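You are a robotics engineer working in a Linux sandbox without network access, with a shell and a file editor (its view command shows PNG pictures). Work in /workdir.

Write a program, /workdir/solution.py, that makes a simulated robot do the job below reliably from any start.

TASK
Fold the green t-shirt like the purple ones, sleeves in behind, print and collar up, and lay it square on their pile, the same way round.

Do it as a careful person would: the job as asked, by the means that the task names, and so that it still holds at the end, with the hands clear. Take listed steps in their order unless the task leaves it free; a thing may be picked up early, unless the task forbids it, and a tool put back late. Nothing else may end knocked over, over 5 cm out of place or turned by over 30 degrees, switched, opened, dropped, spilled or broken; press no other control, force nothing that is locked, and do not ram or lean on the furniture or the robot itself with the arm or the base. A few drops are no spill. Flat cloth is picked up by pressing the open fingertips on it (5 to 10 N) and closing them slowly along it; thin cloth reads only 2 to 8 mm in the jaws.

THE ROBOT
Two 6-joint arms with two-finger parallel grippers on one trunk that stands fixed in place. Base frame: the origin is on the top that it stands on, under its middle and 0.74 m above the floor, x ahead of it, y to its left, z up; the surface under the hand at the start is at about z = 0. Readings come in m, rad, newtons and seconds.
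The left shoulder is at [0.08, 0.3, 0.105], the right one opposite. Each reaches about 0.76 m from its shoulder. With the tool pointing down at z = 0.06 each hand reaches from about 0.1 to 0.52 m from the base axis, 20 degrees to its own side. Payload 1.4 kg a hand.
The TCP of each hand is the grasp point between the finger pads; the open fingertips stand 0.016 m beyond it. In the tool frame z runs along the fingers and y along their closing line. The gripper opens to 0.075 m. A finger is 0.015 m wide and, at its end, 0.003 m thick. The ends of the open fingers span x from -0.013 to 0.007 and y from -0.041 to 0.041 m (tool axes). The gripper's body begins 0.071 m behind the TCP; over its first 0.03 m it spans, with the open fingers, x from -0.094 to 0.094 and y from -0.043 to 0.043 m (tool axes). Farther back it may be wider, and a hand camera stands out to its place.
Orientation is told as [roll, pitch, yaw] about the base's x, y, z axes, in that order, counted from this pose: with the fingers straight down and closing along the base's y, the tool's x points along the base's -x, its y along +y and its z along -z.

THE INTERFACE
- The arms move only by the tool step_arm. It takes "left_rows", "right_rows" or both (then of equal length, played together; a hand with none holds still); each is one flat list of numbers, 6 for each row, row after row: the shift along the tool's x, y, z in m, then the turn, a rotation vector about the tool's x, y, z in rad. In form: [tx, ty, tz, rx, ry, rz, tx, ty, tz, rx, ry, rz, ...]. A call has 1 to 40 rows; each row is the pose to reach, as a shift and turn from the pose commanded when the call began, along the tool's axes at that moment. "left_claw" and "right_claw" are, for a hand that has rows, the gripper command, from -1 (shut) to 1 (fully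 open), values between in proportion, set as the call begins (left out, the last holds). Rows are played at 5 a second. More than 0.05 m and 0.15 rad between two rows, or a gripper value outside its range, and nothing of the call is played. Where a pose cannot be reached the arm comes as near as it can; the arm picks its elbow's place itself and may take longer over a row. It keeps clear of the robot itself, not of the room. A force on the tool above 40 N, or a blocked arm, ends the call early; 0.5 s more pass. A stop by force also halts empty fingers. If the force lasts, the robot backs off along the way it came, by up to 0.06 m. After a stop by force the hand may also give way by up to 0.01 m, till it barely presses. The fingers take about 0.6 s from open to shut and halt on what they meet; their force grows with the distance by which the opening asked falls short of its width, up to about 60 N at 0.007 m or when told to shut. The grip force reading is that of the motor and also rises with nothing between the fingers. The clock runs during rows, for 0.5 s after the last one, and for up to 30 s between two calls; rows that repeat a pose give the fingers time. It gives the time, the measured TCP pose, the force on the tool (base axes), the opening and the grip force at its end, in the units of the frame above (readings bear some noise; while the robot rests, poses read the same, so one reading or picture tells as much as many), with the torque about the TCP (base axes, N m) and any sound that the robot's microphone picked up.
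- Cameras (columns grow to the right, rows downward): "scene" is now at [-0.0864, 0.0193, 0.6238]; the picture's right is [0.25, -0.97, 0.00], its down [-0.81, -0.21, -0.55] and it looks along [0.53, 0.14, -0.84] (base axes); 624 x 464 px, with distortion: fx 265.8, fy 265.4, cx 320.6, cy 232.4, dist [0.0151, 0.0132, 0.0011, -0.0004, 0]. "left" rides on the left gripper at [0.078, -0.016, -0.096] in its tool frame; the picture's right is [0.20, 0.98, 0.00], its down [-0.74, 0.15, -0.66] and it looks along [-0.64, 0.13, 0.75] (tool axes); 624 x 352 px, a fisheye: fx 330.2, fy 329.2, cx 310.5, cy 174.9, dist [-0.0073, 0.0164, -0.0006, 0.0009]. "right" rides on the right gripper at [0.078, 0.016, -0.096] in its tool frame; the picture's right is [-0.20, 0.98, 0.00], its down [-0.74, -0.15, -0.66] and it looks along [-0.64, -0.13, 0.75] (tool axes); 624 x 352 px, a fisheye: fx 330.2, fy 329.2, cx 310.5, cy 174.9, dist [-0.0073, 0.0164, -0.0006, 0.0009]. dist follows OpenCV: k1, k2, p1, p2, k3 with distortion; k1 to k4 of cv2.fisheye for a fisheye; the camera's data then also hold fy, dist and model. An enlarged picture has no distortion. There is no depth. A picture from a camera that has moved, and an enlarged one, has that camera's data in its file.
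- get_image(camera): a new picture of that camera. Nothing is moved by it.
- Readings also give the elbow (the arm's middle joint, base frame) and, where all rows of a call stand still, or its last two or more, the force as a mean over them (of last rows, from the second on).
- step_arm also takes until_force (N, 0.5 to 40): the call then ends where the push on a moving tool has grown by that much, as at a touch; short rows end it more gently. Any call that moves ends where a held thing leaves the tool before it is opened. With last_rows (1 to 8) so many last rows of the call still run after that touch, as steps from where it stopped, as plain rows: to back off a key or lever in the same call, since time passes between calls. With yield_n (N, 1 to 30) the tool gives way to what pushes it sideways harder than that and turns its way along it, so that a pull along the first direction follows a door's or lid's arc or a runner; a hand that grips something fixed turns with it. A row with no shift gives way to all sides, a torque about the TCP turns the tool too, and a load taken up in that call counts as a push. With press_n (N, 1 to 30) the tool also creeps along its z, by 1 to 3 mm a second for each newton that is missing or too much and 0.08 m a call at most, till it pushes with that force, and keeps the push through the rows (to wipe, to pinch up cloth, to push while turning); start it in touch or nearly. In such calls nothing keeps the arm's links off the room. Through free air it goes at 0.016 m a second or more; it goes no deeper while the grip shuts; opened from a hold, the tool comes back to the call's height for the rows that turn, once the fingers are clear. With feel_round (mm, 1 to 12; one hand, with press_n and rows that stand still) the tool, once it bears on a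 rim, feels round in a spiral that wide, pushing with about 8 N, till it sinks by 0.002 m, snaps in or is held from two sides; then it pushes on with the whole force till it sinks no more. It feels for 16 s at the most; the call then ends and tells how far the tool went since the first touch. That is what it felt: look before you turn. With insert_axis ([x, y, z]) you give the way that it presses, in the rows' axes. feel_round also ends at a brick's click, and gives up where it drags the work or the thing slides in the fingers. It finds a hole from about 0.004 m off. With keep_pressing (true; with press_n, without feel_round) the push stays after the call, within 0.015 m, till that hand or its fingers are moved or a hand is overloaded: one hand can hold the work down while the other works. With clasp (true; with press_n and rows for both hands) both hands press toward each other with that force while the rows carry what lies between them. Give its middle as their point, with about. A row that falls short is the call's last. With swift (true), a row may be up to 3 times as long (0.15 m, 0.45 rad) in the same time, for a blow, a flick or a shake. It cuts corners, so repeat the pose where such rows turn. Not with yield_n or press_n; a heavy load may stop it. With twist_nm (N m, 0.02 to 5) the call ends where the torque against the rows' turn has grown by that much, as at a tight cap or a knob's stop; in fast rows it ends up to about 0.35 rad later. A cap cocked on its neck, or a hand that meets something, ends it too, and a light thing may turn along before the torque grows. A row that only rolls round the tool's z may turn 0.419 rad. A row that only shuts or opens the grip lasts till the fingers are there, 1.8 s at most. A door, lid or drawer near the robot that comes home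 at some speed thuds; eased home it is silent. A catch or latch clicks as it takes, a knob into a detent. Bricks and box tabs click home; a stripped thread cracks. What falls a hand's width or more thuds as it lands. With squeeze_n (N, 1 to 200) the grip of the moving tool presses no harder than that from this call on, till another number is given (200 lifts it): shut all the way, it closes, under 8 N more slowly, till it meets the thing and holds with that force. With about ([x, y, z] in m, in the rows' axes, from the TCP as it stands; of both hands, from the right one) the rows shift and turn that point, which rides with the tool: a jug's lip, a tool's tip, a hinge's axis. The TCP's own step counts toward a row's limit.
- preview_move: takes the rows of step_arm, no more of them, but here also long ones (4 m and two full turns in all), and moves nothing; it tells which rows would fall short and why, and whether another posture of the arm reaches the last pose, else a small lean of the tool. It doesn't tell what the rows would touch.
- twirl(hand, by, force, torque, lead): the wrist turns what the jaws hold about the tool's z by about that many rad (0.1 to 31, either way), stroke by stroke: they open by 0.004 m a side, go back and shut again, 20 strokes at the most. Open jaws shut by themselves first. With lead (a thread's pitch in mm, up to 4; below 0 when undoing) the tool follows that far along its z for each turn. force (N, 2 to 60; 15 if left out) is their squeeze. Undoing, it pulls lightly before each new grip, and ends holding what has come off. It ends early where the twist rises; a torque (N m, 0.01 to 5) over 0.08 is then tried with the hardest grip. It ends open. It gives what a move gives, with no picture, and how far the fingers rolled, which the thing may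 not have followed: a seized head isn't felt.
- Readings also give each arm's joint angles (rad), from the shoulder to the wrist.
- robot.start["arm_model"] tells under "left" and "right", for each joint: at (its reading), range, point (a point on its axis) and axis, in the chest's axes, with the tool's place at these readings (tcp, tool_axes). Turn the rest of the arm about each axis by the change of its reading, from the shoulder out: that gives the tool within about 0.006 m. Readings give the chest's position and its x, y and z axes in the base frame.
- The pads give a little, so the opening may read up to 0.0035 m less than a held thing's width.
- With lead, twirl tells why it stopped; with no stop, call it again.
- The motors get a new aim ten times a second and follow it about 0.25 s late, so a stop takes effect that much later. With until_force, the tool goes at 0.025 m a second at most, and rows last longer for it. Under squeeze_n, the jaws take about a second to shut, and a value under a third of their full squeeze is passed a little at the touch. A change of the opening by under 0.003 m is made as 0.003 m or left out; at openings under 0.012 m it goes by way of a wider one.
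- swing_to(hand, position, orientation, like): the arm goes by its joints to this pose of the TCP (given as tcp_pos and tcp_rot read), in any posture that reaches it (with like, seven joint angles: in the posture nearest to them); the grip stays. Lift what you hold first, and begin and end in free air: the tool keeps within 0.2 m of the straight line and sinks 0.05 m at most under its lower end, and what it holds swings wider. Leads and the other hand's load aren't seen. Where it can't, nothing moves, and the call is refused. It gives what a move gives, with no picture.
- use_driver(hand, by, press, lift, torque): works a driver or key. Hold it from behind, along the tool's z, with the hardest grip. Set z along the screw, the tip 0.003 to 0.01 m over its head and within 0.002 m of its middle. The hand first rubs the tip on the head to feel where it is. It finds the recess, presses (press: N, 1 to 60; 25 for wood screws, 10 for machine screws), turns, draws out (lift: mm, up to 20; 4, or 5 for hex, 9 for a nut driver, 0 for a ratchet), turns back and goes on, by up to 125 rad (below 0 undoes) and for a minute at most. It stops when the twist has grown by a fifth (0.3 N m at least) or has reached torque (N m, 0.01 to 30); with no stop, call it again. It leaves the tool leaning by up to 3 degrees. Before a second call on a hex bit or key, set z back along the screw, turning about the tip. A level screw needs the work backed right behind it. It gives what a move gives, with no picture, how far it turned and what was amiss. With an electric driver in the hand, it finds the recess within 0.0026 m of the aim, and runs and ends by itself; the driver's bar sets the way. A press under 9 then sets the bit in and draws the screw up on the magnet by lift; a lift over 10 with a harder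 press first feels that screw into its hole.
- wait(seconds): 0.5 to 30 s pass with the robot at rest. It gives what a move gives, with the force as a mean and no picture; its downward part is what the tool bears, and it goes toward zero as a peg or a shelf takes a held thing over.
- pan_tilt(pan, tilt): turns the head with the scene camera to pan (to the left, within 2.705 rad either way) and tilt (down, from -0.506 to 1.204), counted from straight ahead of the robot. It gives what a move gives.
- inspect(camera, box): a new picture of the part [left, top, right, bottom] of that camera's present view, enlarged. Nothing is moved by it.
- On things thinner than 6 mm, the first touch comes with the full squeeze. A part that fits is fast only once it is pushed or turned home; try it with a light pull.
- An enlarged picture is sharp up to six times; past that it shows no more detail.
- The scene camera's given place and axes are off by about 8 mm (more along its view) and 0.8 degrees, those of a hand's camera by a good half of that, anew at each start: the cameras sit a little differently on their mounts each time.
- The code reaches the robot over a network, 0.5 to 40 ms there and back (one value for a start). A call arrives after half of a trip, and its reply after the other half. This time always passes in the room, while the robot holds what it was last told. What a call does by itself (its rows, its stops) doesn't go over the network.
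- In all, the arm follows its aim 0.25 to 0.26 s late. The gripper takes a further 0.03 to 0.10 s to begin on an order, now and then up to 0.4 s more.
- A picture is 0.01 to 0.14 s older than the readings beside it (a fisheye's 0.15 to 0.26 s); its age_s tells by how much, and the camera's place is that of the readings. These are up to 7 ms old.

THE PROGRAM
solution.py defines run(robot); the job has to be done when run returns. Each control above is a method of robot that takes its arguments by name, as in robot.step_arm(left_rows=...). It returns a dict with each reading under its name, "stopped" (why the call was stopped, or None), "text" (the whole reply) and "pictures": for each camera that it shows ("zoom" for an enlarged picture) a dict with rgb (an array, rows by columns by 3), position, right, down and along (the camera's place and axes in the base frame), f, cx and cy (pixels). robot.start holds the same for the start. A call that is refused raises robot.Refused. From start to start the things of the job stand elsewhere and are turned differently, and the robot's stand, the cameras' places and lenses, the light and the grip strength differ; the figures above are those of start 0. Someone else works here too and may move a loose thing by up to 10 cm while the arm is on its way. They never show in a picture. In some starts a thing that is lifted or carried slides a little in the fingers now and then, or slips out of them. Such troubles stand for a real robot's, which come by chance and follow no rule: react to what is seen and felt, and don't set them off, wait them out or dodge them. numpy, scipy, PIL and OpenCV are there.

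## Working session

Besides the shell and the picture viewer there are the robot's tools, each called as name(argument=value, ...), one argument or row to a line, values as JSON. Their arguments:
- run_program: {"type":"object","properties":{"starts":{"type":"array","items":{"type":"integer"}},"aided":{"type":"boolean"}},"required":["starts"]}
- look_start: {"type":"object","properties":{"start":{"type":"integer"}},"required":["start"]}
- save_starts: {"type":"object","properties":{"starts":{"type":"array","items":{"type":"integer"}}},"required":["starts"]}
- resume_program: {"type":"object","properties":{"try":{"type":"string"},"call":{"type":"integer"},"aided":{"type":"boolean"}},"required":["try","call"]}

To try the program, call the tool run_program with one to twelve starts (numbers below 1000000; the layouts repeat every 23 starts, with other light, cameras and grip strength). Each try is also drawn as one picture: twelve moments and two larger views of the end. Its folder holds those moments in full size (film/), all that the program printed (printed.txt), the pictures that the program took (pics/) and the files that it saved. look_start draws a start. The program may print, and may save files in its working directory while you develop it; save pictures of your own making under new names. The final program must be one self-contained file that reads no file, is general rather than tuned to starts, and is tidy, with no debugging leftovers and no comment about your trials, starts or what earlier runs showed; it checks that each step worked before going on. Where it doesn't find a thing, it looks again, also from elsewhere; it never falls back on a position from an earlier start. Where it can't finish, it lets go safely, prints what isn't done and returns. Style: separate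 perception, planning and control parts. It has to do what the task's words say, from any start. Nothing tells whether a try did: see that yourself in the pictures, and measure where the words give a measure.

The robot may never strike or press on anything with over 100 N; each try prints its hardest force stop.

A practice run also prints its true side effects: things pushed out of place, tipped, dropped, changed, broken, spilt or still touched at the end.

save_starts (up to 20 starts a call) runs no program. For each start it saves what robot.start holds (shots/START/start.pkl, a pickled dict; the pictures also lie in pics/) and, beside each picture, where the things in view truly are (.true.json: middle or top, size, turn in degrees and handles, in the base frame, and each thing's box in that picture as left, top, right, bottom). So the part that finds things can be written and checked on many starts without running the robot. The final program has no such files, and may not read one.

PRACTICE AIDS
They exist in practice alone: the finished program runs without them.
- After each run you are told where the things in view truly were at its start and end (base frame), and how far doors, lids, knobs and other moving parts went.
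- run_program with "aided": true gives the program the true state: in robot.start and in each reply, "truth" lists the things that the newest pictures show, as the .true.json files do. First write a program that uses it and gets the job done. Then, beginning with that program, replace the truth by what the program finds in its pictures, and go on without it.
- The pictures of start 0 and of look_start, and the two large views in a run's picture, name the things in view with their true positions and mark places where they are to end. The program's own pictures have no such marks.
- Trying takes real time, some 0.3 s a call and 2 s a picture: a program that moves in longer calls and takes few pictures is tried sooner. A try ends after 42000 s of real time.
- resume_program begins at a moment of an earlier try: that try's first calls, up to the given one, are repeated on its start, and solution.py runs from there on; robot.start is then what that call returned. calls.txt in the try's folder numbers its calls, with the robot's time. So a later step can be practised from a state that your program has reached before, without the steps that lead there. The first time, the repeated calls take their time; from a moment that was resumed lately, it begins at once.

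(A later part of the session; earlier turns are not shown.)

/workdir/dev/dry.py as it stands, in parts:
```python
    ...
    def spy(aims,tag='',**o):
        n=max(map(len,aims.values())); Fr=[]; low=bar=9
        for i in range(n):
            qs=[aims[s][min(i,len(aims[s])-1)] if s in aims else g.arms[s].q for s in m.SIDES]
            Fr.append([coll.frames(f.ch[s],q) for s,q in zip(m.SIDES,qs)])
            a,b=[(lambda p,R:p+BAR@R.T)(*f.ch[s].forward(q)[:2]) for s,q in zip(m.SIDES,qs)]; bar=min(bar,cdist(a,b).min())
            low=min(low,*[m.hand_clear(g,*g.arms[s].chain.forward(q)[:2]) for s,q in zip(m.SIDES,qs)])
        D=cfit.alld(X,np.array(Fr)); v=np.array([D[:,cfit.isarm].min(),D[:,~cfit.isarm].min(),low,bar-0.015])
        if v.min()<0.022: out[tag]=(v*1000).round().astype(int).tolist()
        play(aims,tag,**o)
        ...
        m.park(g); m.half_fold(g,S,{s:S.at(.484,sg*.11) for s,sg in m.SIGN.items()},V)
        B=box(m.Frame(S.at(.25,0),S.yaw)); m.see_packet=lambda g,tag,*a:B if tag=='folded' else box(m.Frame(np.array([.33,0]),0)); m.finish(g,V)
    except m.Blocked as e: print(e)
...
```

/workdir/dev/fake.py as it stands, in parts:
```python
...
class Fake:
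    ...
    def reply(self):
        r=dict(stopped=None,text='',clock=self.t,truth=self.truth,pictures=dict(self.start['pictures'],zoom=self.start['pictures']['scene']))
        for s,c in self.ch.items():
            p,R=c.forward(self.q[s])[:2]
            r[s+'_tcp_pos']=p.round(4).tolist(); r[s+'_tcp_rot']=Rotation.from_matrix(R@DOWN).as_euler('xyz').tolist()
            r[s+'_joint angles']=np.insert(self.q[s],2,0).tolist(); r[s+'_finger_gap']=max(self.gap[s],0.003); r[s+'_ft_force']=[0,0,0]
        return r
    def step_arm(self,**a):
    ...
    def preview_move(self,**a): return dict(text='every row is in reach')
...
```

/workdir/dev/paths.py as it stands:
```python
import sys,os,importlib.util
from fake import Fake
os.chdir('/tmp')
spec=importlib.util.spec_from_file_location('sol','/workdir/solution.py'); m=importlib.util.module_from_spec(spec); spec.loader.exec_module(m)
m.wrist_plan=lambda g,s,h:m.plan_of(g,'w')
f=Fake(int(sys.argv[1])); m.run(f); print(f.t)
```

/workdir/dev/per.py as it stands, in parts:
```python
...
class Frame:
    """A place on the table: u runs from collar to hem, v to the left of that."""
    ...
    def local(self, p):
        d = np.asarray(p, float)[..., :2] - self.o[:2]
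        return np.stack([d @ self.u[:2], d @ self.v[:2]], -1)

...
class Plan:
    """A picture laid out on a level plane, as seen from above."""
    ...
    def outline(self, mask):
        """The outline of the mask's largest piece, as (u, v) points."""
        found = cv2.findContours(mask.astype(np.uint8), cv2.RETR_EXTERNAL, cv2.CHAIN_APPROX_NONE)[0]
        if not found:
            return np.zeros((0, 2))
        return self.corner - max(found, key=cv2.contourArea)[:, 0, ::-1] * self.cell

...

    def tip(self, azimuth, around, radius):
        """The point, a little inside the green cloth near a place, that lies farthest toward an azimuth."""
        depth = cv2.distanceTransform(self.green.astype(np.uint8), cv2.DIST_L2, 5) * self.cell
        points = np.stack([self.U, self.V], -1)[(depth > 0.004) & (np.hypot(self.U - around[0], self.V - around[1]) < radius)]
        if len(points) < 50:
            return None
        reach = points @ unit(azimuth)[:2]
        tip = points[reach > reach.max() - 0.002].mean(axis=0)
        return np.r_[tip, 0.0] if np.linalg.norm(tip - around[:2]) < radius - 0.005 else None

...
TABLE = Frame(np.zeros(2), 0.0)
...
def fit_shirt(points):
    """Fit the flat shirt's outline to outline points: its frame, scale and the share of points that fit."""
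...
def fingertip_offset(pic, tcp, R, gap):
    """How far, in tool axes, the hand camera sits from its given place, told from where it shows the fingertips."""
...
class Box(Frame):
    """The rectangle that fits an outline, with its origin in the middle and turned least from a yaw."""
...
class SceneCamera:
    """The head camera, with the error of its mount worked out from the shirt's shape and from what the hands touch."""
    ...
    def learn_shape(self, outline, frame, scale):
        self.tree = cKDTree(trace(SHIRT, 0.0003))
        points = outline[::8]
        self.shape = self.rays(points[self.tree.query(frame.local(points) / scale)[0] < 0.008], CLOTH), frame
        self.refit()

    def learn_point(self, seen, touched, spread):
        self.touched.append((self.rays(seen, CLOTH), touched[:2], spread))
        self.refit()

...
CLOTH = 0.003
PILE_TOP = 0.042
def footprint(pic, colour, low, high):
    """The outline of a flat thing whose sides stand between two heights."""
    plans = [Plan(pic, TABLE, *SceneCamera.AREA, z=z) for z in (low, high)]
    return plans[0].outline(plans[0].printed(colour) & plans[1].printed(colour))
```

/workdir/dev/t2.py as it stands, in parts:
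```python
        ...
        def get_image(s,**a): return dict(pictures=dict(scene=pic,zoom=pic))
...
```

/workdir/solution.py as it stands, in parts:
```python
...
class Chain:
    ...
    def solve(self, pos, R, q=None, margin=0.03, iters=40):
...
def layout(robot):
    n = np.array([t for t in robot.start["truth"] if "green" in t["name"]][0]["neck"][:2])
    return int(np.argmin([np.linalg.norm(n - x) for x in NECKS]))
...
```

```bash
cd /workdir/dev && cat > kin.py <<'E'
import math
import re

import cv2
import numpy as np
from scipy.optimize import least_squares
from scipy.spatial import cKDTree
from scipy.spatial.transform import Rotation

SIDES = ("left", "right")
SIGN = {"left": 1, "right": -1}
RIGHT_ANGLE = math.pi / 2
UP = np.array([0.0, 0.0, 1.0])
DOWN = np.diag([-1.0, 1.0, -1.0])
TIP = np.array([-0.003, 0.0, 0.016])
rad = math.radians
LOG = open("log.txt", "w", buffering=1)

def log(*a):
    print(*a, file=LOG)

def unit(angle):
    return np.array([math.cos(angle), math.sin(angle), 0.0])

def azimuth(vector):
    return math.atan2(vector[1], vector[0])

def wrap(angle):
    return (angle + math.pi) % (2 * math.pi) - math.pi

def rot(vector):
    return cv2.Rodrigues(np.asarray(vector, float))[0]

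def rotvec(R):
    return Rotation.from_matrix(R).as_rotvec()

def pose(point, yaw, tilt=0.0, toward=0.0):
    """A hand's pose: the fingertips' place, the yaw, and how far the fingers lean toward x and y."""
    return np.r_[point, yaw, tilt * unit(toward)[:2]]

def shifted(p, by):
    return np.r_[p[:3] + by, p[3:]]

def tool_axes(p):
    return rot([p[5], -p[4], 0]) @ rot(p[3] * UP) @ DOWN

def to_pose(point, R, near_yaw):
    p = pose(point, near_yaw, math.acos(np.clip(-R[2, 2], -1, 1)), azimuth(R[:, 2]))
    p[3] -= azimuth(tool_axes(p).T @ R[:, 0])
    return p

class Chain:
    """The kinematics of one arm, up to the fingertips."""
    ELBOW = 0.5

    def __init__(self, model, chest):
        self.live = [i for i, a in enumerate(model["axis"]) if np.linalg.norm(a) > 0.5]
        self.at, self.range, self.axis, self.point = (np.array([model[key][i] for i in self.live], float) for key in ("at", "range", "axis", "point"))
        self.axis /= np.linalg.norm(self.axis, axis=1)[:, None]
        self.point += chest
        self.tool = Rotation.from_matrix(np.array(model["tool_axes"]).T).as_matrix()
        self.tip = np.array(model["tcp"]) + chest + self.tool @ TIP

    def forward(self, q):
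        R, t = np.eye(3), np.zeros(3)
        axes, points = [], []
        for a, p, d in zip(self.axis, self.point, q - self.at):
            axes.append(R @ a)
            points.append(R @ p + t)
            turn = rot(a * d)
            t = t + R @ (p - turn @ p)
            R = R @ turn
        return R @ self.tip + t, R @ self.tool, np.array(axes), np.array(points)

    def bearing(self, point):
        return azimuth(point[:3] - self.point[0])

    def nearest(self, goal, q=None):
        """Joint angles that put the fingertips at a pose's place, turned as nearly as the joints allow, and what they miss."""
        if q is None:
            q = self.at.copy()
            q[0] = self.bearing(goal)
            q[5] = q[0] - goal[3]
        lo, hi = self.range[:, 0] + 0.06, self.range[:, 1] - 0.06
        lo[2] = self.ELBOW
        q, R = np.clip(q, lo, hi), tool_axes(goal)
        for _ in range(60):
            p, Rq, axes, points = self.forward(q)
            off, turned = goal[:3] - p, rotvec(R @ Rq.T)
            J = np.vstack([np.cross(axes, p - points).T, 0.02 * axes.T])
            while True:
                dq = np.linalg.solve(J.T @ J + 2e-5 * np.eye(6), J.T @ np.r_[off, 0.02 * turned])
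                stuck = ((q <= lo) & (dq < 0)) | ((q >= hi) & (dq > 0))
                if not stuck.any():
                    break
                J[:, stuck] = 0
            step = np.abs(dq).max()
            if step < 3e-4:
                break
            q = np.clip(q + dq * min(1, 0.3 / step), lo, hi)
        return q, np.linalg.norm(off), np.linalg.norm(turned)
E
cat > ctl.py <<'E'

ROW_TIME = 0.2
PLAY = np.array([0.005, 0.022, 0.016, 0.019, 0.015, 0.012])
STIFFNESS = np.array([80.0, 80.0, 80.0, 10.0, 10.0, 10.0])

class Blocked(Exception):
    pass

class Arm:
    def __init__(self, side, start):
        self.side = side
        self.chain = Chain(start["arm_model"][side], np.array(start["chest position"]))
        self.read(start)
        self.sent = self.q.copy()
        self.camera_offsets = []

    def read(self, reply):
        self.q = np.array(reply[self.side + "_joint angles"])[self.chain.live]
        self.R = Rotation.from_euler("xyz", reply[self.side + "_tcp_rot"]).as_matrix() @ DOWN
        self.pos = np.array(reply[self.side + "_tcp_pos"]) + self.R @ TIP
        self.pose = to_pose(self.pos, self.R, self.q[0] - self.q[5])
        self.gap = reply[self.side + "_finger_gap"]

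    def tcp(self, q):
        p, R = self.chain.forward(q)[:2]
        return p - R @ TIP, R

    def rows(self, aims):
        p0, R0 = self.tcp(self.sent)
        return [float(v) for p, R in map(self.tcp, aims) for v in np.r_[R0.T @ (p - p0), rotvec(R0.T @ R)]]

    def joints(self, path):
        out = [self.q]
        for goal in path:
            out.append(self.chain.nearest(goal, out[-1])[0])
        return out[1:]

    def aims(self, wanted, push=0.0, hold=2):
        """Joint aims that lead the wanted angles by the joints' friction, and end in a downward push."""
        lead = np.clip(self.sent - self.q, -PLAY, PLAY)
        before, out = self.q, []
        for q in wanted:
            lead = np.clip(lead + 5 * (q - before), -PLAY, PLAY)
            before = q
            out.append(q + lead)
        if push:
            p, _, axes, points = self.chain.forward(before)
            give = np.cross(axes, p - points) @ (-push * UP) / STIFFNESS
            out += [before + give + np.clip(3 * give, -PLAY, PLAY)] * hold
        return [np.clip(q, self.chain.range[:, 0] + 0.025, self.chain.range[:, 1] - 0.025) for q in out]

class Rig:
    def __init__(self, robot):
        self.robot = robot
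        self.arms = {s: Arm(s, robot.start) for s in SIDES}

    def play(self, aims, tag="", gap=None, **options):
        """Send joint aims as rows, split where a step would be too long."""
        n = max(len(a) for a in aims.values())
        aims = {s: [self.arms[s].sent] + a + [a[-1]] * (n - len(a)) for s, a in aims.items()}
        rows = {s: [] for s in aims}
        for k in range(n):
            parts = 1
            for s, a in aims.items():
                (p0, R0), (p1, R1) = map(self.arms[s].tcp, a[k:k + 2])
                parts = max(parts, math.ceil(np.linalg.norm(p1 - p0) / 0.047), math.ceil(np.linalg.norm(rotvec(R0.T @ R1)) / 0.14))
            for s, a in aims.items():
                rows[s] += [a[k] + (a[k + 1] - a[k]) * i / parts for i in range(1, parts + 1)]
        for first in range(0, len(rows[s]), 40):
            call = dict(options)
            for s, qs in rows.items():
                arm = self.arms[s]
                call[s + "_rows"] = arm.rows(qs[first:first + 40])
                if gap is not None:
                    call[s + "_claw"] = 2 * gap / 0.075 - 1
                arm.sent = qs[first:first + 40][-1]
            r = self.robot.step_arm(**call)
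            for arm in self.arms.values():
                arm.read(r)
            extra = [l for l in r['text'].split('\n') if not (l.startswith(('left_', 'right_', 'chest', 'head', 'clock')) or 'joints allow' in l)]
            log(tag, 't=%.1f' % r['clock'], r['stopped'] or '', *['| %s %s F %s gap %.4f' % (s[0], self.arms[s].pos.round(4), r[s + '_ft_force'], r[s + '_finger_gap']) for s in aims], *extra)
            short = max(map(float, re.findall(r"short by ([0-9.]+) m", r["text"])), default=0.0)
            if r["stopped"] or short > 0.006:
                for s in aims:
                    self.arms[s].sent = self.arms[s].q.copy()
                raise Blocked(r["stopped"] or tag + ": " + " ".join(extra)[50:200])

    def follow(self, paths, tag="", push=0.0, **options):
        self.play({s: self.arms[s].aims(self.arms[s].joints(p), push) for s, p in paths.items()}, tag, **options)
        log('      err', *['%s %s %s' % (s[0], ((self.arms[s].pos - p[-1][:3]) * 1000).round(), np.degrees(self.arms[s].pose[3:] - p[-1][3:]).round()) for s, p in paths.items()])

    def move(self, goals, tag="", speed=0.22, **options):
        """Straight lines through each hand's list of poses, the hands in step."""
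        at = {s: self.arms[s].pose for s in goals}
        paths = {s: [] for s in goals}
        for k in range(max(len(g) for g in goals.values())):
            to = {s: g[min(k, len(g) - 1)] for s, g in goals.items()}
            n = max(steps(to[s] - at[s], speed) for s in goals)
            for s in goals:
                paths[s] += list(np.linspace(at[s], to[s], n + 1)[1:])
            at = to
        self.follow(paths, tag, **options)

def steps(change, speed):
    return max(1, math.ceil(np.linalg.norm(change[:3]) / (speed * ROW_TIME)), math.ceil(np.linalg.norm(change[3:]) / 0.13))
E
sed -i '1,7d' per.py && head -4 per.py && sed -i '1i\\' per.py && sed -i 's/def tip(self, azimuth,/def tip(self, toward,/; s/unit(azimuth)/unit(toward)/' per.py
cat > job.py <<'E'

HAND = np.array([(0.094, 0.03, -0.09), (0.094, -0.03, -0.09), (-0.094, 0.043, -0.071), (-0.094, -0.043, -0.071), (0.0, 0.043, -0.071), (0.0, -0.043, -0.071)]) - TIP
PARK = {"left": pose([0.30, 0.50, 0.16], 0.7, 0.25, 0.7), "right": pose([0.33, -0.38, 0.12], -0.25, 0.2, -0.25)}
HALF = 0.1075

class Grasp:
    """A pinch: where the inner finger stands, the azimuth from it to the outer finger, and the opening."""
    def __init__(self, inner, out, gap, thick=0.002, tilt=0.0, dip=0.06, yaw=0.0):
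        self.inner, self.out, self.gap, self.thick, self.tilt, self.dip, self.yaw = inner, out, gap, thick, tilt, dip, yaw
        self.n = unit(out)

    def at(self, height=0.0):
        return np.r_[self.inner + self.n * self.gap / 2 + height * UP, self.turn]

def hand_clear(g, p):
    pts = p[:3] + HAND @ tool_axes(p).T
    over = np.all(np.abs(g.pile.local(pts)) < [0.14, 0.125], axis=1)
    return (pts[:, 2] - np.where(over, 0.045, 0.0)).min()

def choose(g, s, G):
    arm = g.arms[s]; outward = unit(arm.chain.bearing(G.inner))
    yaw = G.yaw + wrap(2 * (G.out + RIGHT_ANGLE - G.yaw)) / 2
    for _, d, t in sorted((2 * abs(d) + abs(t - G.tilt), d, t) for d in np.arange(-4, 5) * 0.13 for t in np.arange(-0.64, 0.8, 0.08)):
        G.n = unit(G.out + d)
        G.turn = to_pose(G.inner, rot(G.dip * np.cross(UP, G.n)) @ tool_axes(pose(G.inner, yaw + d, t, yaw + d)), yaw + d)[3:]
        if hand_clear(g, G.at()) < 0.008: continue
        q, _, turned = arm.chain.nearest(shifted(G.at(), 0.008 * outward))
        if turned > 0.02 or q[2] < 0.6: continue
        qs = [arm.chain.nearest(shifted(G.at(h), -0.02 * outward), q)[0] for h in (0.07, 0.03, 0.0)]
        way = list(np.linspace(arm.sent, qs[0], 4)[1:-1])
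        if "fall short" in g.robot.preview_move(**{s + "_rows": arm.rows(way + qs)})["text"]: continue
        log("choose", s, G.at()[:3].round(3), "yaw %.0f d %.2f tilt %.2f" % (math.degrees(yaw + d), d, t))
        G.yaw = yaw + d
        return G
    raise Blocked("no pose %s %s" % (s, G.inner.round(3)))

def picture(g, tag):
    pic = g.eye.picture()
    t = [t for t in g.eye.reply.get("truth", []) if "green" in t["name"]]
    g.truth = t = t[0] if t else dict(own_corners=[], neck=0, top_z=0, lies_open=0, centre=0)
    log("LOOK", tag, "own", (np.array(t["own_corners"]) * 1000).round().astype(int).tolist(), "neck", t["neck"], "top", t["top_z"], "open", t["lies_open"], "centre", t["centre"])
    return pic

def plan_of(g, tag, z=CLOTH):
    return Plan(picture(g, tag), TABLE, *SceneCamera.AREA, z=z)

def wrist_plan(g, s, height):
    arm = g.arms[s]; pic = dict(g.robot.get_image(camera=s)["pictures"][s])
    o = fingertip_offset(pic, arm.pos - arm.R @ TIP, arm.R, arm.gap)
    if o is not None: arm.camera_offsets.append(o)
    if arm.camera_offsets: pic["position"] = pic["position"] + arm.R @ np.median(arm.camera_offsets, axis=0)
    x, y, z = arm.pos
    return Plan(pic, TABLE, (x - 0.09, x + 0.09), (y - 0.09, y + 0.09), z=z - 0.01 * abs(arm.R[2, 0]) + height, cell=0.001)

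def land(g, grasps, tag, force):
    g.move({s: [G.at(0.02 + G.thick)] for s, G in grasps.items()}, tag + " corr", speed=0.07)
    g.move({s: [G.at(0.001)] for s, G in grasps.items()}, tag + " down", speed=0.028)
    g.play({s: g.arms[s].aims([g.arms[s].q], force) for s in grasps}, tag + " push")

def approach(g, grasps, tag):
    g.move({s: [G.at(0.09), G.at(0.045 + G.thick)] for s, G in grasps.items()}, tag + " above", gap=max(G.gap for G in grasps.values()), squeeze_n=200)

def shut(g, grasps, tag, force):
    aims = {}
    for s, G in grasps.items():
        a = g.arms[s]; aims[s] = a.aims(a.joints([np.r_[a.pos - G.n * G.gap / 2, G.turn]]), force, 4)[1:]
        G.before = a.pos.copy()
    g.play(aims, tag + " shut", gap=0.0, squeeze_n=60)
    log("PINCH", tag, *["%s gap %.4f moved %.0f miss %s" % (s, g.arms[s].gap, 1000 * (G.before - g.arms[s].pos) @ G.n, ((G.before - G.at()[:3]) * 1000).round()) for s, G in grasps.items()])
    return [s for s in grasps if g.arms[s].gap < 0.0005]

def pinch(g, grasps, tag, force=7.0):
    approach(g, grasps, tag); land(g, grasps, tag, force)
    if tag in g.V.get("wrist", ""):
        for s in grasps: g.robot.get_image(camera=s)
    if shut(g, grasps, tag, force): raise Blocked("empty " + tag)

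def pinch_tip(g, s, G, tip, toward, spread, tag, force=7.0):
    choose(g, s, G); approach(g, {s: G}, tag); found = tip
    for attempt in range(3):
        land(g, {s: G}, tag, force)
        new = wrist_plan(g, s, G.thick).tip(toward, found, 0.05)
        if new is None: raise Blocked("no tip " + tag)
        G.inner = G.inner + new - found; found = new
        e = G.at()[:2] - g.arms[s].pos[:2]
        log("tip", s, "off", ((found - tip) * 1000).round(), "e", (e * 1000).round())
        if attempt == 2 or np.linalg.norm(e) < 0.006 + 0.002 * attempt: break
        g.move({s: [np.r_[g.arms[s].pos + 0.018 * UP, G.turn]]}, tag + " again")
        if np.linalg.norm(e) > 0.012: choose(g, s, G)
    g.eye.learn_point(tip, found, spread)
    return not shut(g, {s: G}, tag, force)

def arch(start, end, height, step=0.025, soft=0.012):
    n = 2 * max(4, int(np.linalg.norm((end - start)[:3]) * 0.75 / step)); points = []
    for t in np.linspace(0, math.pi, n + 1)[1:]:
        c, s = math.cos(t), abs(math.sin(t)); k = (abs(c) ** 1.4 + s ** 1.4) ** (-1 / 1.4)
        points.append(start[:3] + ((end - start)[:3] + soft * UP) * (1 - k * c) / 2 + (height - soft / 2) * k * s * UP)
    points += [end[:3] + soft * k / 3 * UP for k in (3, 2, 1, 0)]
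    return list(np.c_[points, np.linspace(start[3:], end[3:], len(points) + 1)[1:]])

def release(g, sweeps, gap=0.026, tag="", high=0.08):
    g.move({s: [shifted(g.arms[s].pose, 0.4 * d)] for s, d in sweeps.items()}, tag + " open", gap=gap, squeeze_n=200)
    g.move({s: [shifted(g.arms[s].pose, k * d + h * UP) for k, h in ((0.7, 0.003), (1, 0.03), (1, high))] for s, d in sweeps.items()}, tag + " up", speed=0.12)

def park(g, sides=SIDES):
    g.move({s: [PARK[s]] for s in sides}, "park")

def span(g):
    return np.linalg.norm(g.arms["left"].pos - g.arms["right"].pos) / 2

def pair(F, half, u, z, twist, tilt, inward):
    """Mirrored poses of both hands across a frame: twisted and leaning toward each other."""
    return {s: pose(F.at(u, sg * half, z), F.yaw - sg * twist, tilt, F.yaw - sg * inward) for s, sg in SIGN.items()}

def carry(g, keys, tag, speed=0.2):
    g.move({s: [k[s] for k in keys] for s in SIDES}, tag, speed=speed)

def fold_sleeve(g, s, V, first):
    F, sg = g.F, SIGN[s]; az = F.yaw + sg * rad(104)
    for attempt in range(3):
        tip = plan_of(g, "sleeve " + s).tip(az, F.at(0.1, sg * 0.27), 0.07)
        bite = V["D"] + 0.008 * attempt
        G = Grasp(tip + 0.004 * F.u - sg * bite * F.v, F.yaw + sg * RIGHT_ANGLE, bite + 0.009 - 0.004 * attempt, tilt=-0.1, yaw=F.yaw)
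        if pinch_tip(g, s, G, tip, az, 0.004 + 0.01 * attempt, "sleeve"): break
        release(g, {s: 0 * UP}); park(g, [s])
    else: raise Blocked("empty sleeve")
    d = 0.276 - bite - HALF; arm = g.arms[s]
    g.follow({s: arch(arm.pose, pose(arm.pos - sg * (2 * d + V["more"]) * F.v + (0.008 if first else 0.014) * UP, F.yaw), d * V["arch"])}, "sleeve")
    release(g, {s: -sg * 0.025 * F.v}); park(g, [s])

def strip_axis(o, F, reach=0.30):
    l = F.local(o); u0 = l[abs(l[:, 1]) < 0.09, 0].min(); us = u0 + np.arange(0.05, reach, 0.02)
    e = np.array([(lambda v: (v.min(), v.max()))(l[abs(l[:, 0] - u) < 0.005, 1]) for u in us])
    k, b = np.polyfit(us, e.mean(1), 1)
    S = Frame(F.at(0, b), F.yaw + math.atan(k)); l = S.local(o)
    return Frame(S.at(np.mean([l[abs(l[:, 1] - v) < 0.03, 0].min() for v in (-0.057, 0.057)]) + 0.016, 0), S.yaw)

def widths(o, S, us):
    l = S.local(o); out = []
    for u in us:
        v = l[abs(l[:, 0] - u) < 0.005, 1]; out.append((round(v.max() * 1000), round(v.min() * 1000)) if len(v) else None)
    return out

def fold_hem(g, s, V):
    sg = SIGN[s]; arm = g.arms[s]
    for attempt in range(3):
        P = plan_of(g, "hem " + s, 0.005); o = P.outline(P.green); S = strip_axis(o, g.F, 0.24); az = S.yaw + sg * rad(70)
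        log("STRIP", widths(o, S, np.arange(0.04, 0.48, 0.06)), round(math.degrees(S.yaw - g.F.yaw), 1))
        tip = P.tip(az, S.at(0.44, sg * 0.14), 0.1); u, out = S.local(tip) * [1, sg]; log("hem tip", S.local(tip).round(3))
        if out < 0.118: return
        rolled = u > 0.475
        bite = (0.016 if rolled else V["hD"]) + 0.008 * attempt
        G = Grasp(tip - (0.015 if rolled else 0.005) * S.u - sg * bite * S.v, S.yaw + sg * RIGHT_ANGLE, bite + (0.012 if rolled else 0.006) - 0.004 * attempt, 0.003, 0.2, yaw=S.yaw)
        if pinch_tip(g, s, G, tip, az, 0.012, "hem"): break
        release(g, {s: 0 * UP}); park(g, [s])
    else: raise Blocked("empty hem")
    d = (out if rolled else 0.178) - 0.9 * bite - HALF
    end = S.at(0.484 - V["hu"], sg * (HALF - d - V["over"]), arm.pos[2] + 0.006)
    g.follow({s: arch(arm.pose, pose(end, S.yaw, 0.3, S.yaw), max(d + V["high"], 0.025))}, "hem")
    release(g, {s: -sg * V["hsweep"] * S.v}); park(g, [s])

def see_strip(g):
    o = footprint(picture(g, "strip"), "green", 0.003, 0.01); S = strip_axis(o, g.F); l = S.local(o); c = {}
    log("STRIP", widths(o, S, np.arange(0.04, 0.48, 0.06)), round(math.degrees(S.yaw - g.F.yaw), 1))
    for s, sg in SIGN.items():
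        u = np.median(l[(l[:, 0] > 0.4) & (abs(sg * l[:, 1] - 0.07) < 0.02), 0])
        c[s] = S.at(min(u, 0.488), sg * (sg * l[abs(l[:, 0] - u + 0.025) < 0.01, 1]).max())
    return S, c

def see_collar(g, S):
    P = plan_of(g, "raised"); N = strip_axis(P.outline(P.green), S, 0.12); log("collar", N.o.round(3), round(math.degrees(N.yaw - S.yaw), 1))
    return Frame(N.o, S.yaw)

def half_fold(g, S, c, V):
    a, e = rad(V["ba"]), rad(V["bend"]); du, dv = V["bite"]; tw = lambda t: a + (e - a) * t
    pinch(g, {s: choose(g, s, Grasp(c[s] - du * S.u - sg * dv * S.v, S.yaw + sg * (RIGHT_ANGLE - a), V["bgap"], 0.005, 0.35, yaw=S.yaw - sg * a)) for s, sg in SIGN.items()}, "half")
    w = span(g); u = S.local((g.arms["left"].pos + g.arms["right"].pos) / 2)[0]
    carry(g, [pair(S, w, u, 0.1, tw(0.15), 0.7, 0.6), pair(S, w, u, 0.24, tw(0.25), 1.0, 0.6)], "raise")
    N = see_collar(g, S); u1 = du + V["short"]
    carry(g, [pair(N, w, *k) for k in ((0.25, 0.245, tw(0.5), 0.8, 0.8), (0.13, 0.165, tw(0.75), 0.5, 1.0), (u1 + 0.01, 0.06, e, 0.4, 1.1), (u1, 0.035, e, 0.4, 1.1), (u1, 0.022, e, 0.4, 1.1))], "lay")
    release(g, {s: V["bsweep"] * unit(S.yaw + sg * rad(V["bdir"])) for s, sg in SIGN.items()}); park(g)

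def see_packet(g, tag, yaw, base=0.0):
    pic = picture(g, tag); B = Box(footprint(pic, "green", base + 0.004, base + 0.014), yaw)
    log("PACKET", tag, B.o.round(3), "yaw %.1f size %.3f %.3f beyond %.3f %.3f" % (math.degrees(B.yaw), B.length, B.width, B.beyond.max(), B.beyond.min()))
    return B

def side_edge(B, u, sg):
    l = B.local(B.outline); return (sg * l[abs(l[:, 0] - u) < 0.008, 1]).max()

def end_edge(B, v, end):
    l = B.local(B.outline); return (end * l[abs(l[:, 1] - v) < 0.008, 0]).max()

def press_on(g, poses, gap, tag):
    g.move({s: [shifted(p, 0.08 * UP), shifted(p, 0.045 * UP)] for s, p in poses.items()}, tag + " above", gap=gap)
    g.move({s: [shifted(p, 0.028 * UP)] for s, p in poses.items()}, tag + " corr", speed=0.07)
    g.move({s: [shifted(p, 0.004 * UP)] for s, p in poses.items()}, tag + " down", speed=0.03, push=3)

def slide(g, poses, centre, to, angle, depth, tag):
    n = max(math.ceil(abs(angle) / 0.11), math.ceil(np.linalg.norm(to - centre) / 0.01)); paths = {}
    for s, p in poses.items():
        z = g.arms[s].pos[2] - depth - p[2]
        paths[s] = [np.r_[centre + (to - centre) * t + rot(angle * t * UP) @ (p[:3] - centre) + z * UP, p[3] + angle * t, rot(angle * t * UP)[:2, :2] @ p[4:]] for t in np.arange(1, n + 1) / n]
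    g.follow(paths, tag)
    g.move({s: [shifted(g.arms[s].pose, 0.07 * UP)] for s in poses}, tag + " up", speed=0.12)

def spin(g, B, V):
    c = B.o; to = np.array([V["spin_x"], min(0.0, g.pile.o[1] - 0.33), 0]); step = (math.pi - B.yaw) / 2
    for k in range(2):
        yaw = B.yaw + k * (step - RIGHT_ANGLE)
        poses = {s: pose(c + sg * V["radius"] * unit(yaw + rad(45)), yaw - rad(45), -sg * 0.15, yaw + rad(45)) for s, sg in SIGN.items()}
        press_on(g, poses, V["sgap"], "spin"); slide(g, poses, c, to, step + rad(8), V["depth"], "spin"); c = to
    park(g)

def transfer(g, B, V):
    a, e = rad(V["ta"]), rad(V["tend"]); du, dv = V["tbite"]; gr = {}; P = g.pile; tw = lambda t: a + (e - a) * t
    for s, sg in SIGN.items():
        v = sg * (side_edge(B, 0.025 - B.length / 2, sg) - dv); u = du - end_edge(B, v, -1)
        gr[s] = choose(g, s, Grasp(B.at(u, v), B.yaw + sg * (3 * RIGHT_ANGLE - a), V["tgap"], 0.009, 0.0, V["dip"], B.yaw - sg * a))
    pinch(g, gr, "transfer")
    w = span(g); u = du - B.length / 2; h = 0.245 - du; z = PILE_TOP + h
    carry(g, [pair(B, w, u + 0.03, 0.1, tw(0.15), 0.3, 1.1), pair(B, w, u + 0.1, 0.21, tw(0.35), 0.6, 1.0), pair(B, w, u + 0.12, z + 0.04, tw(0.45), 0.8, 0.9)], "lift")
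    picture(g, "hang")
    def key(u, z, t, tilts):
        l, r = P.at(u, w, z), P.at(u, -w, z); b = g.arms["right"].chain.bearing(r)
        return {"left": pose(l, P.yaw - tw(t), tilts[0], g.arms["left"].chain.bearing(l) - 0.6), "right": pose(r + 0.006 * t * UP, P.yaw + tw(t) - rad(V["extra"]) * max(0, 2 * t - 1), tilts[1], b)}
    u0, u1 = -0.122 - V["overhang"], 0.122 - du + V["beyond"]; z0, z1 = z - V["sink"], PILE_TOP + V["drop"]
    carry(g, [key(u0 - 0.01, z + 0.04, 0.62, (0.8, 1.4))], "over")
    picture(g, "over")
    carry(g, [key(u0, z0, 0.62, (0.7, 1.3)), key((u0 + u1) / 2, (z0 + z1) / 2 + 0.01, 0.85, (0.6, 1.2)), key(u1 - 0.01, z1 + 0.02, 1, (0.5, 1.1)), key(u1, z1, 1, (0.5, 1.1))], "drape", 0.12)
    picture(g, "draped")
    release(g, {"left": 0.025 * unit(P.yaw + RIGHT_ANGLE - e), "right": -0.025 * unit(P.yaw + rad(75))}, 0.022, high=0.06)
    g.move({"right": [pose([0.35, -0.05, 0.16], 0.3, 0.5, 0.7), PARK["right"]], "left": [g.arms["left"].pose, pose([0.22, 0.58, 0.18], 1.0, 0.25, 1.0)]}, "park")

def begin(robot):
    g = Rig(robot); park(g); g.eye = SceneCamera(robot)
    P = plan_of(g, "start"); o = P.outline(P.green); F, scale, share = fit_shirt(o); g.eye.learn_shape(o, F, scale)
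    pic = picture(g, "start"); P = Plan(pic, TABLE, *SceneCamera.AREA); g.F = fit_shirt(P.outline(P.green))[0]
    see_pile(g, pic)
    return g

def true_pile(g):
    return [(t["centre"], t["yaw"] - 90) for t in g.eye.reply.get("truth", []) if "purple" in t["name"]]

def see_pile(g, pic):
    g.pile = B = Box(footprint(pic, "purple", 0.013, 0.035), 0.0)
    log("PILE", B.o.round(3), "yaw %.1f size %.3f %.3f" % (math.degrees(B.yaw), B.length, B.width), true_pile(g))

def run(robot):
    import time, traceback; t0 = time.time()
    try: main(robot)
    except Exception as e:
        log(traceback.format_exc()); print("ERR", repr(e)[:120])

E
sed -n '/^NECKS/,$p' old/v015/job.py >> job.py
cat > e11.py <<'E'
def variant(k):
    V = dict(D=0.026, more=0.0, arch=1.0, hD=0.03, hu=0.02, over=0.018, high=0.005, hsweep=0.03, short=0.012, bsweep=0.025, wrist="transfer", dip=0.12,
             radius=0.1, sgap=0.02, depth=0.008, spin_x=0.36, ba=15, bend=155, bite=(0.012, 0.028), bgap=0.04, bdir=110,
             overhang=0.02, sink=0.025, beyond=0.003, drop=0.03, extra=35)
    V.update([dict(ta=160, tend=15, tbite=(0.014, 0.028), tgap=0.04), dict(ta=135, tend=40, tbite=(0.024, 0.028), tgap=0.044, extra=50), dict(ta=155, tend=15, tbite=(0.02, 0.034), tgap=0.05, dip=0.2)][k % 3])
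    if k % 2: V.update(overhang=0.0, sink=0.0)
    if k in (5, 6, 9, 13): V.update(arch=0.75)
    return V
def finish(g, V):
    B = see_packet(g, "folded", g.F.yaw)
    spin(g, B, V); B = see_packet(g, "turned", 0)
    transfer(g, B, V)
    B = see_packet(g, "placed", g.pile.yaw, PILE_TOP); log("RESULT", g.pile.local(B.o).round(3), round(math.degrees(B.yaw - g.pile.yaw), 1))
    return B
def main(robot):
    k = layout(robot); g = begin(robot); g.V = V = variant(k); log(k, V)
    for s in ("right", "left"): fold_sleeve(g, s, V, s == "right")
    see_pile(g, picture(g, "pile"))
    for s in ("right", "left"): fold_hem(g, s, V)
    half_fold(g, *see_strip(g), V); B = finish(g, V)
    if k in (0, 1, 5):
        poses = {"left": pose(B.o + PILE_TOP * UP, B.yaw)}
        press_on(g, poses, 0.075, "nudge"); slide(g, poses, B.o, B.o + [0.012, 0.016, 0], 0, 0.003, "nudge"); park(g)
        see_packet(g, "nudged", g.pile.yaw, PILE_TOP); log("PILE after", true_pile(g))
E
cat kin.py ctl.py per.py job.py e11.py > ../solution.py
sed -i 's/m.hand_clear(g,\*g.arms\[s\].chain.forward(q)\[:2\])/m.hand_clear(g,m.to_pose(*g.arms[s].chain.forward(q)[:2],0))/; s/np.array(\[.33,0\])/np.array([V["spin_x"],0])/' dry.py
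sed -i "s/print(k,round(f.t),out,.*/L=open('\/tmp\/log.txt').read().split('\\\\n'); print(k,round(f.t),out,[' '.join(b.split()[1:]) for a,b in zip(L,L[1:]) if a.startswith(('drape t','over t'))],[l.split(']')[1] for l in L if l.startswith('choose')][2:])/" dry.py
python3 dry.py 0 1 2 4 7 11 12 15 2>&1 | cut -c1-700
```

```text
class Frame:
    """A place on the table: u runs from collar to hem, v to the left of that."""
    def __init__(self, origin, yaw):
        self.o, self.yaw = np.r_[origin[:2], 0.0], yaw
Traceback (most recent call last):
  File "/workdir/dev/dry.py", line 31, in <module>
    B=box(m.Frame(S.at(.25,0),S.yaw)); m.see_packet=lambda g,tag,*a:B if tag=='folded' else box(m.Frame(np.array([V["spin_x"],0]),0)); m.finish(g,V)
                                                                                                                                       ~~~~~~~~^^^^^
  File "/workdir/solution.py", line 677, in finish
    spin(g, B, V); B = see_packet(g, "turned", 0)
    ~~~~^^^^^^^^^
  File "/workdir/solution.py", line 620, in spin
    press_on(g, poses, V["sgap"], "spin"); slide(g, poses, c, to, step + rad(8), V["depth"], "spin"); c = to
    ~~~~~~~~^^^^^^^^^^^^^^^^^^^^^^^^^^^^^
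  File "/workdir/solution.py", line 603, in press_on
    g.move({s: [shifted(p, 0.08 * UP), shifted(p, 0.045 * UP)] for s, p in poses.items()}, tag + " above", gap=gap)
    ~~~~~~^^^^^^^^^^^^^^^^^^^^^^^^^^^^^^^^^^^^^^^^^^^^^^^^^^^^^^^^^^^^^^^^^^^^^^^^^^^^^^^^^^^^^^^^^^^^^^^^^^^^^^^^^
  File "/workdir/solution.py", line 203, in move
    self.follow(paths, tag, **options)
    ~~~~~~~~~~~^^^^^^^^^^^^^^^^^^^^^^^
  File "/workdir/solution.py", line 190, in follow
    self.play({s: self.arms[s].aims(self.arms[s].joints(p), push) for s, p in paths.items()}, tag, **options)
    ~~~~~~~~~^^^^^^^^^^^^^^^^^^^^^^^^^^^^^^^^^^^^^^^^^^^^^^^^^^^^^^^^^^^^^^^^^^^^^^^^^^^^^^^^^^^^^^^^^^^^^^^^
  File "/workdir/dev/dry.py", line 27, in spy
    play(aims,tag,**o)
    ~~~~^^^^^^^^^^^^^^
  File "/workdir/solution.py", line 178, in play
    r = self.robot.step_arm(**call)
  File "/workdir/dev/fake.py", line 30, in step_arm
    assert np.linalg.norm(p-pp)<=0.05*k and np.linalg.norm(rotvec(R.T@RR))<=0.15*k,'step'
           ^^^^^^^^^^^^^^^^^^^^^^^^^^^^^^^^^^^^^^^^^^^^^^^^^^^^^^^^^^^^^^^^^^^^^^^
AssertionError: step
```

```bash
cd /tmp && python3 -c "
exec(open('/workdir/dev/kin.py').read().replace('log.txt','x.txt'))
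p=pose([0,0,0],2.9,0.7,1.0); print(p,to_pose(p[:3],tool_axes(p),2.0))"; cut -c1-200 /tmp/log.txt | tail -12
```

```text
[0.         0.         0.         2.9        0.37821161 0.58902969] [0.         0.         0.         2.9        0.37821161 0.58902969]
half shut t=10.2  | l [0.5725 0.1048 0.0017] F [0, 0, 0] gap 0.0030 | r [ 0.5524 -0.0974 -0.0019] F [0, 0, 0] gap 0.0030 
PINCH half left gap 0.0030 moved 0 miss [ 0. -0.  2.] right gap 0.0030 moved 0 miss [-2. -1. -2.]
raise t=12.9  | l [0.5715 0.1054 0.2404] F [0, 0, 0] gap 0.0030 | r [ 0.5533 -0.0965  0.2406] F [0, 0, 0] gap 0.0030 
      err l [-0.  0.  0.] [ 0.  0. -0.] r [-0.  0.  1.] [0. 0. 0.]
lay t=17.2  | l [0.2605 0.1332 0.0221] F [0, 0, 0] gap 0.0030 | r [ 0.2425 -0.0686  0.0221] F [0, 0, 0] gap 0.0030 
      err l [ 0. -0.  0.] [362.   1.   1.] r [0. 0. 0.] [0. 0. 0.]
 open t=17.9  | l [0.2579 0.1427 0.0221] F [0, 0, 0] gap 0.0260 | r [ 0.2386 -0.0775  0.0221] F [0, 0, 0] gap 0.0260 
      err l [-0. -0.  0.] [1. 1. 0.] r [0. 0. 0.] [-0.  0.  0.]
 up t=19.6  | l [0.2514 0.1667 0.1025] F [0, 0, 0] gap 0.0260 | r [ 0.2282 -0.0999  0.1021] F [0, 0, 0] gap 0.0260 
      err l [-0. -0.  0.] [3. 2. 1.] r [0. 0. 0.] [0. 0. 0.]
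park t=26.5  | l [0.2987 0.4962 0.1564] F [0, 0, 0] gap 0.0260 | r [ 0.3303 -0.3796  0.12  ] F [0, 0, 0] gap 0.0260 
      err l [-1. -4. -4.] [165. -21.  76.] r [0. 0. 0.] [0. 0. 0.]
```

```bash
cd /workdir/dev && python3 - <<'E'
import re
s=open('kin.py').read()
s=s.replace("""            q[0] = self.bearing(goal)
            q[5] = q[0] - goal[3]
""","""            q[[0, 5]] = np.diff([0, self.bearing(goal), goal[3]]) * self.axis[[0, 5], 2]
""")
s=s.replace("""    def nearest(self""","""    def rough_yaw(self, q):
        return q[[0, 5]] @ self.axis[[0, 5], 2]

    def nearest(self""")
open('kin.py','w').write(s)
s=open('ctl.py').read().replace("self.q[0] - self.q[5]","self.chain.rough_yaw(self.q)"); open('ctl.py','w').write(s)
E
cat kin.py ctl.py per.py job.py e11.py > ../solution.py; python3 dry.py 0 1 2 4 7 11 12 15 2>&1 | cut -c1-700
```

```text
0 82 {'transfer shut': [13, 104, 64, 47], 'drape': [120, 70, -20, 114], ' open': [152, 170, 3, 162]} ['l [-1. 0. -0.] [ 0. 0. -0.] r [-1. 0. 1.] [ 0. -0. 0.]', 'l [-0. -0. 0.] [ 0. 0. -0.] r [-6. -8. 2.] [-12. 23. -1.]'] [' yaw -160 d 0.00 tilt -0.00', ' yaw 160 d 0.00 tilt -0.00']
1 81 {'half push': [117, 280, 19, 88], 'half shut': [92, 273, 18, 71], 'transfer above': [-23, 95, 126, -14], 'transfer corr': [-14, 116, 101, -5], 'transfer down': [-11, 106, 74, -3], 'transfer push': [-10, 96, 66, -1], 'transfer shut': [-29, 102, 65, -10], 'lift': [17, 140, 120, 3], 'drape': [111, 73, 13, 108]} ['l [-1. -0. -0.] [ 0. -0. 0.] r [0. 0. 0.] [-0. 0. -0.]', 'l [-1. -0. -1.] [ 0. -0. -0.] r [-0. -1. 0.] [-5. 14. 9.]'] [' yaw -135 d 0.00 tilt -0.00', ' yaw 135 d 0.00 tilt -0.00']
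2 81 {'half push': [114, 271, 19, 86], 'half shut': [89, 264, 19, 70]} ['l [-1. 0. -0.] [ 2. -0. 1.] r [-0. -0. -1.] [ 0. 0. -0.]', 'l [-0. 0. 0.] [ 0. 0. -0.] r [ 1. -0. -0.] [ 0. 0. -0.]'] [' yaw -155 d 0.00 tilt -0.00', ' yaw 155 d 0.00 tilt -0.00']
4 82 {'transfer above': [-23, 96, 126, -14], 'transfer corr': [-12, 115, 101, -4], 'transfer down': [-10, 105, 74, -2], 'transfer push': [-9, 96, 66, -1], 'transfer shut': [-29, 102, 64, -10], 'lift': [17, 140, 120, 3]} ['l [-0. -0. -0.] [10. -3. 9.] r [-1. 0. 1.] [ 0. -0. 0.]', 'l [-0. 0. -0.] [-0. 0. 0.] r [-1. 1. 1.] [ 0. -0. 0.]'] [' yaw -135 d 0.00 tilt -0.00', ' yaw 135 d 0.00 tilt -0.00']
7 82 {'transfer above': [-23, 95, 126, -14], 'transfer corr': [-13, 116, 101, -4], 'transfer down': [-10, 105, 74, -2], 'transfer push': [-8, 96, 67, -1], 'transfer shut': [-28, 102, 65, -10], 'lift': [18, 140, 120, 3]} ['l [-0. -0. -0.] [13. -4. 9.] r [-0. -0. -0.] [-0. 0. -0.]', 'l [-1. 0. -0.] [ 0. 0. -0.] r [-1. -0. -0.] [ 0. -0. 0.]'] [' yaw -135 d 0.00 tilt -0.00', ' yaw 135 d 0.00 tilt -0.00']
11 80 {'drape': [142, 117, 4, 118]} ['l [-1. 0. 0.] [0. 1. 1.] r [-0. -0. -1.] [ 0. 0. -0.]', 'l [-0. 0. 0.] [-0. 0. 0.] r [-0. 0. 1.] [ 0. -0. 0.]'] [' yaw -155 d 0.00 tilt -0.00', ' yaw 155 d 0.00 tilt -0.00']
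12 80 {'transfer shut': [14, 104, 64, 48], 'drape': [121, 85, -47, 96], ' open': [218, 156, -27, 151], ' up': [229, 163, 19, 185]} ['l [-1. 0. -0.] [2. 2. 6.] r [-1. 0. -0.] [ 0. -0. 0.]', 'l [-0. -0. -0.] [-0. -0. -0.] r [-13. -17. 1.] [-9. 24. 3.]'] [' yaw -160 d 0.00 tilt -0.00', ' yaw 160 d 0.00 tilt -0.00']
15 82 {'transfer shut': [14, 104, 64, 48]} ['l [-0. 0. -0.] [4. 0. 3.] r [-1. -0. 1.] [-0. 1. 3.]', 'l [-0. 0. -0.] [0. 1. 0.] r [-1. 0. 3.] [-4. 10. 5.]'] [' yaw -160 d 0.00 tilt -0.00', ' yaw 160 d 0.00 tilt -0.00']
```

```bash
cd /workdir/dev && python3 - <<'E'
s=open('job.py').read()
a=s.index("    def key(u, z, t, tilts):"); b=s.index('    picture(g, "draped")')
s=s[:a]+'''    left, right = (g.arms[s].chain for s in SIDES)
    def key(u, z, t, tilts):
        l, r = P.at(u, w, z), P.at(u, -w, z); b = right.bearing(r)
        yaw = P.yaw + a + (b - rad(85) - P.yaw - a) * t
        tries = [pose(r, yaw, tilt, b) for tilt in np.linspace(tilts[1] - 0.3, tilts[1], 4)] + [pose(r - back * unit(b), yaw, tilts[1], b) for back in np.arange(0.002, 0.1, 0.002)]
        r1 = next(p for p in tries if right.nearest(p)[2] < 0.02); short = (r1[:3] - r) @ P.v
        return {"left": pose(l + short * P.v, P.yaw - tw(t), tilts[0], left.bearing(l) - 0.6), "right": r1}
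    u0, u1 = -0.122 - V["overhang"], 0.122 - du + V["beyond"]; z0, z1 = z - V["sink"], PILE_TOP + V["drop"]
    carry(g, [key(u0 - 0.01, z + 0.04, 0.62, (0.8, 1.6))], "over")
    picture(g, "over")
    keys = [key(u0, z0, 0.62, (0.7, 1.6)), key((u0 + u1) / 2, (z0 + z1) / 2 + 0.01, 0.85, (0.6, 1.45)), key(u1 - 0.01, z1 + 0.02, 1, (0.5, 1.36)), key(u1, z1, 1, (0.5, 1.27))]
    log("SHORT", ((keys[-1]["right"][:3] - P.at(u1, -w, z1)) * 1000).round(), "span %.3f" % (2 * w))
    carry(g, keys, "drape", 0.12)
'''+s[b:]
open('job.py','w').write(s)
s=open('e11.py').read()
s=s.replace("[dict(ta=160, tend=15, tbite=(0.014, 0.028), tgap=0.04), dict(ta=135, tend=40, tbite=(0.024, 0.028), tgap=0.044, extra=50), dict(ta=155, tend=15, tbite=(0.02, 0.034), tgap=0.05, dip=0.2)]","[dict(ta=162, tend=15, tbite=(0.014, 0.028), tgap=0.04, dip=0.14), dict(ta=155, tend=15, tbite=(0.016, 0.024), tgap=0.04, dip=0.28), dict(ta=155, tend=15, tbite=(0.02, 0.034), tgap=0.05, dip=0.22)]")
open('e11.py','w').write(s)
E
cat kin.py ctl.py per.py job.py e11.py > ../solution.py; python3 dry.py 0 1 2 7 11 12 2>&1 | cut -c1-700; grep SHORT /tmp/log.txt; sed -i 's/^m.wrist_plan.*/m.wrist_plan=lambda g,s,h:m.plan_of(g,"w")/' paths.py; python3 paths.py 9; tail -5 /tmp/log.txt | cut -c1-200
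```

```text
0 83 {} ['l [-1. 0. -0.] [ 0. 0. -0.] r [-1. -0. 1.] [0. 0. 0.]', 'l [-0. -0. 0.] [ 0. 0. -0.] r [-1. 1. -0.] [0. 0. 0.]'] [' yaw -162 d 0.00 tilt -0.00', ' yaw 162 d 0.00 tilt -0.00']
1 82 {'half push': [117, 280, 19, 88], 'half shut': [92, 273, 18, 71], 'drape': [122, 83, 10, 134]} ['l [-1. -0. -0.] [ 0. -0. 0.] r [ 0. -0. 0.] [-0. 0. -0.]', 'l [-1. -0. -1.] [ 0. -0. -0.] r [ 0. -0. 0.] [-1. 1. 0.]'] [' yaw -155 d 0.00 tilt -0.00', ' yaw 155 d 0.00 tilt -0.00']
2 82 {'half push': [114, 271, 19, 86], 'half shut': [89, 264, 19, 70]} ['l [-1. 0. -0.] [ 2. -0. 1.] r [-0. -0. -1.] [ 0. 0. -0.]', 'l [-0. 0. 0.] [ 0. 0. -0.] r [ 1. -0. -0.] [-0. 0. -0.]'] [' yaw -155 d 0.00 tilt -0.00', ' yaw 155 d 0.00 tilt -0.00']
7 82 {} ['l [-1. 1. -1.] [ 8. -2. 6.] r [-0. -0. -0.] [-0. 0. -0.]', 'l [-1. 0. -0.] [ 0. 0. -0.] r [-0. -0. -0.] [-0. -0. -0.]'] [' yaw -155 d 0.00 tilt -0.00', ' yaw 155 d 0.00 tilt -0.00']
11 80 {} ['l [-1. 0. 0.] [0. 1. 1.] r [-0. -0. -2.] [ 0. -0. -0.]', 'l [-0. 0. 0.] [-0. 0. 0.] r [ 0. -0. 1.] [-0. 0. 0.]'] [' yaw -155 d 0.00 tilt -0.00', ' yaw 155 d 0.00 tilt -0.00']
12 80 {} ['l [-1. 0. -0.] [2. 2. 6.] r [-1. -0. -0.] [ 0. -0. 0.]', 'l [-1. -0. -0.] [-0. -0. -0.] r [-1. 0. 0.] [-0. 0. 0.]'] [' yaw -162 d 0.00 tilt -0.00', ' yaw 162 d 0.00 tilt -0.00']
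SHORT [-18. -24.   0.] span 0.197
147.10000000000002
park t=147.1  | r [ 0.3283 -0.3796  0.1195] F [0, 0, 0] gap 0.0220 | l [0.2199 0.5801 0.179 ] F [0, 0, 0] gap 0.0220 
      err r [-2.  0. -1.] [-0. -0.  0.] l [-0.  0. -1.] [-0.  0. -0.]
LOOK placed own [[586, 180, 2], [567, -184, 3], [176, -255, 3], [205, 293, 3]] neck [0.094, 0.024, 0.002] top 0.007 open 1.0 centre [0.317, 0.012, 0.002]
PACKET placed [ 0.307 -0.     0.   ] yaw -3.6 size 0.439 0.338 beyond 0.090 -0.025
RESULT [-0.131 -0.376] -2.3
```

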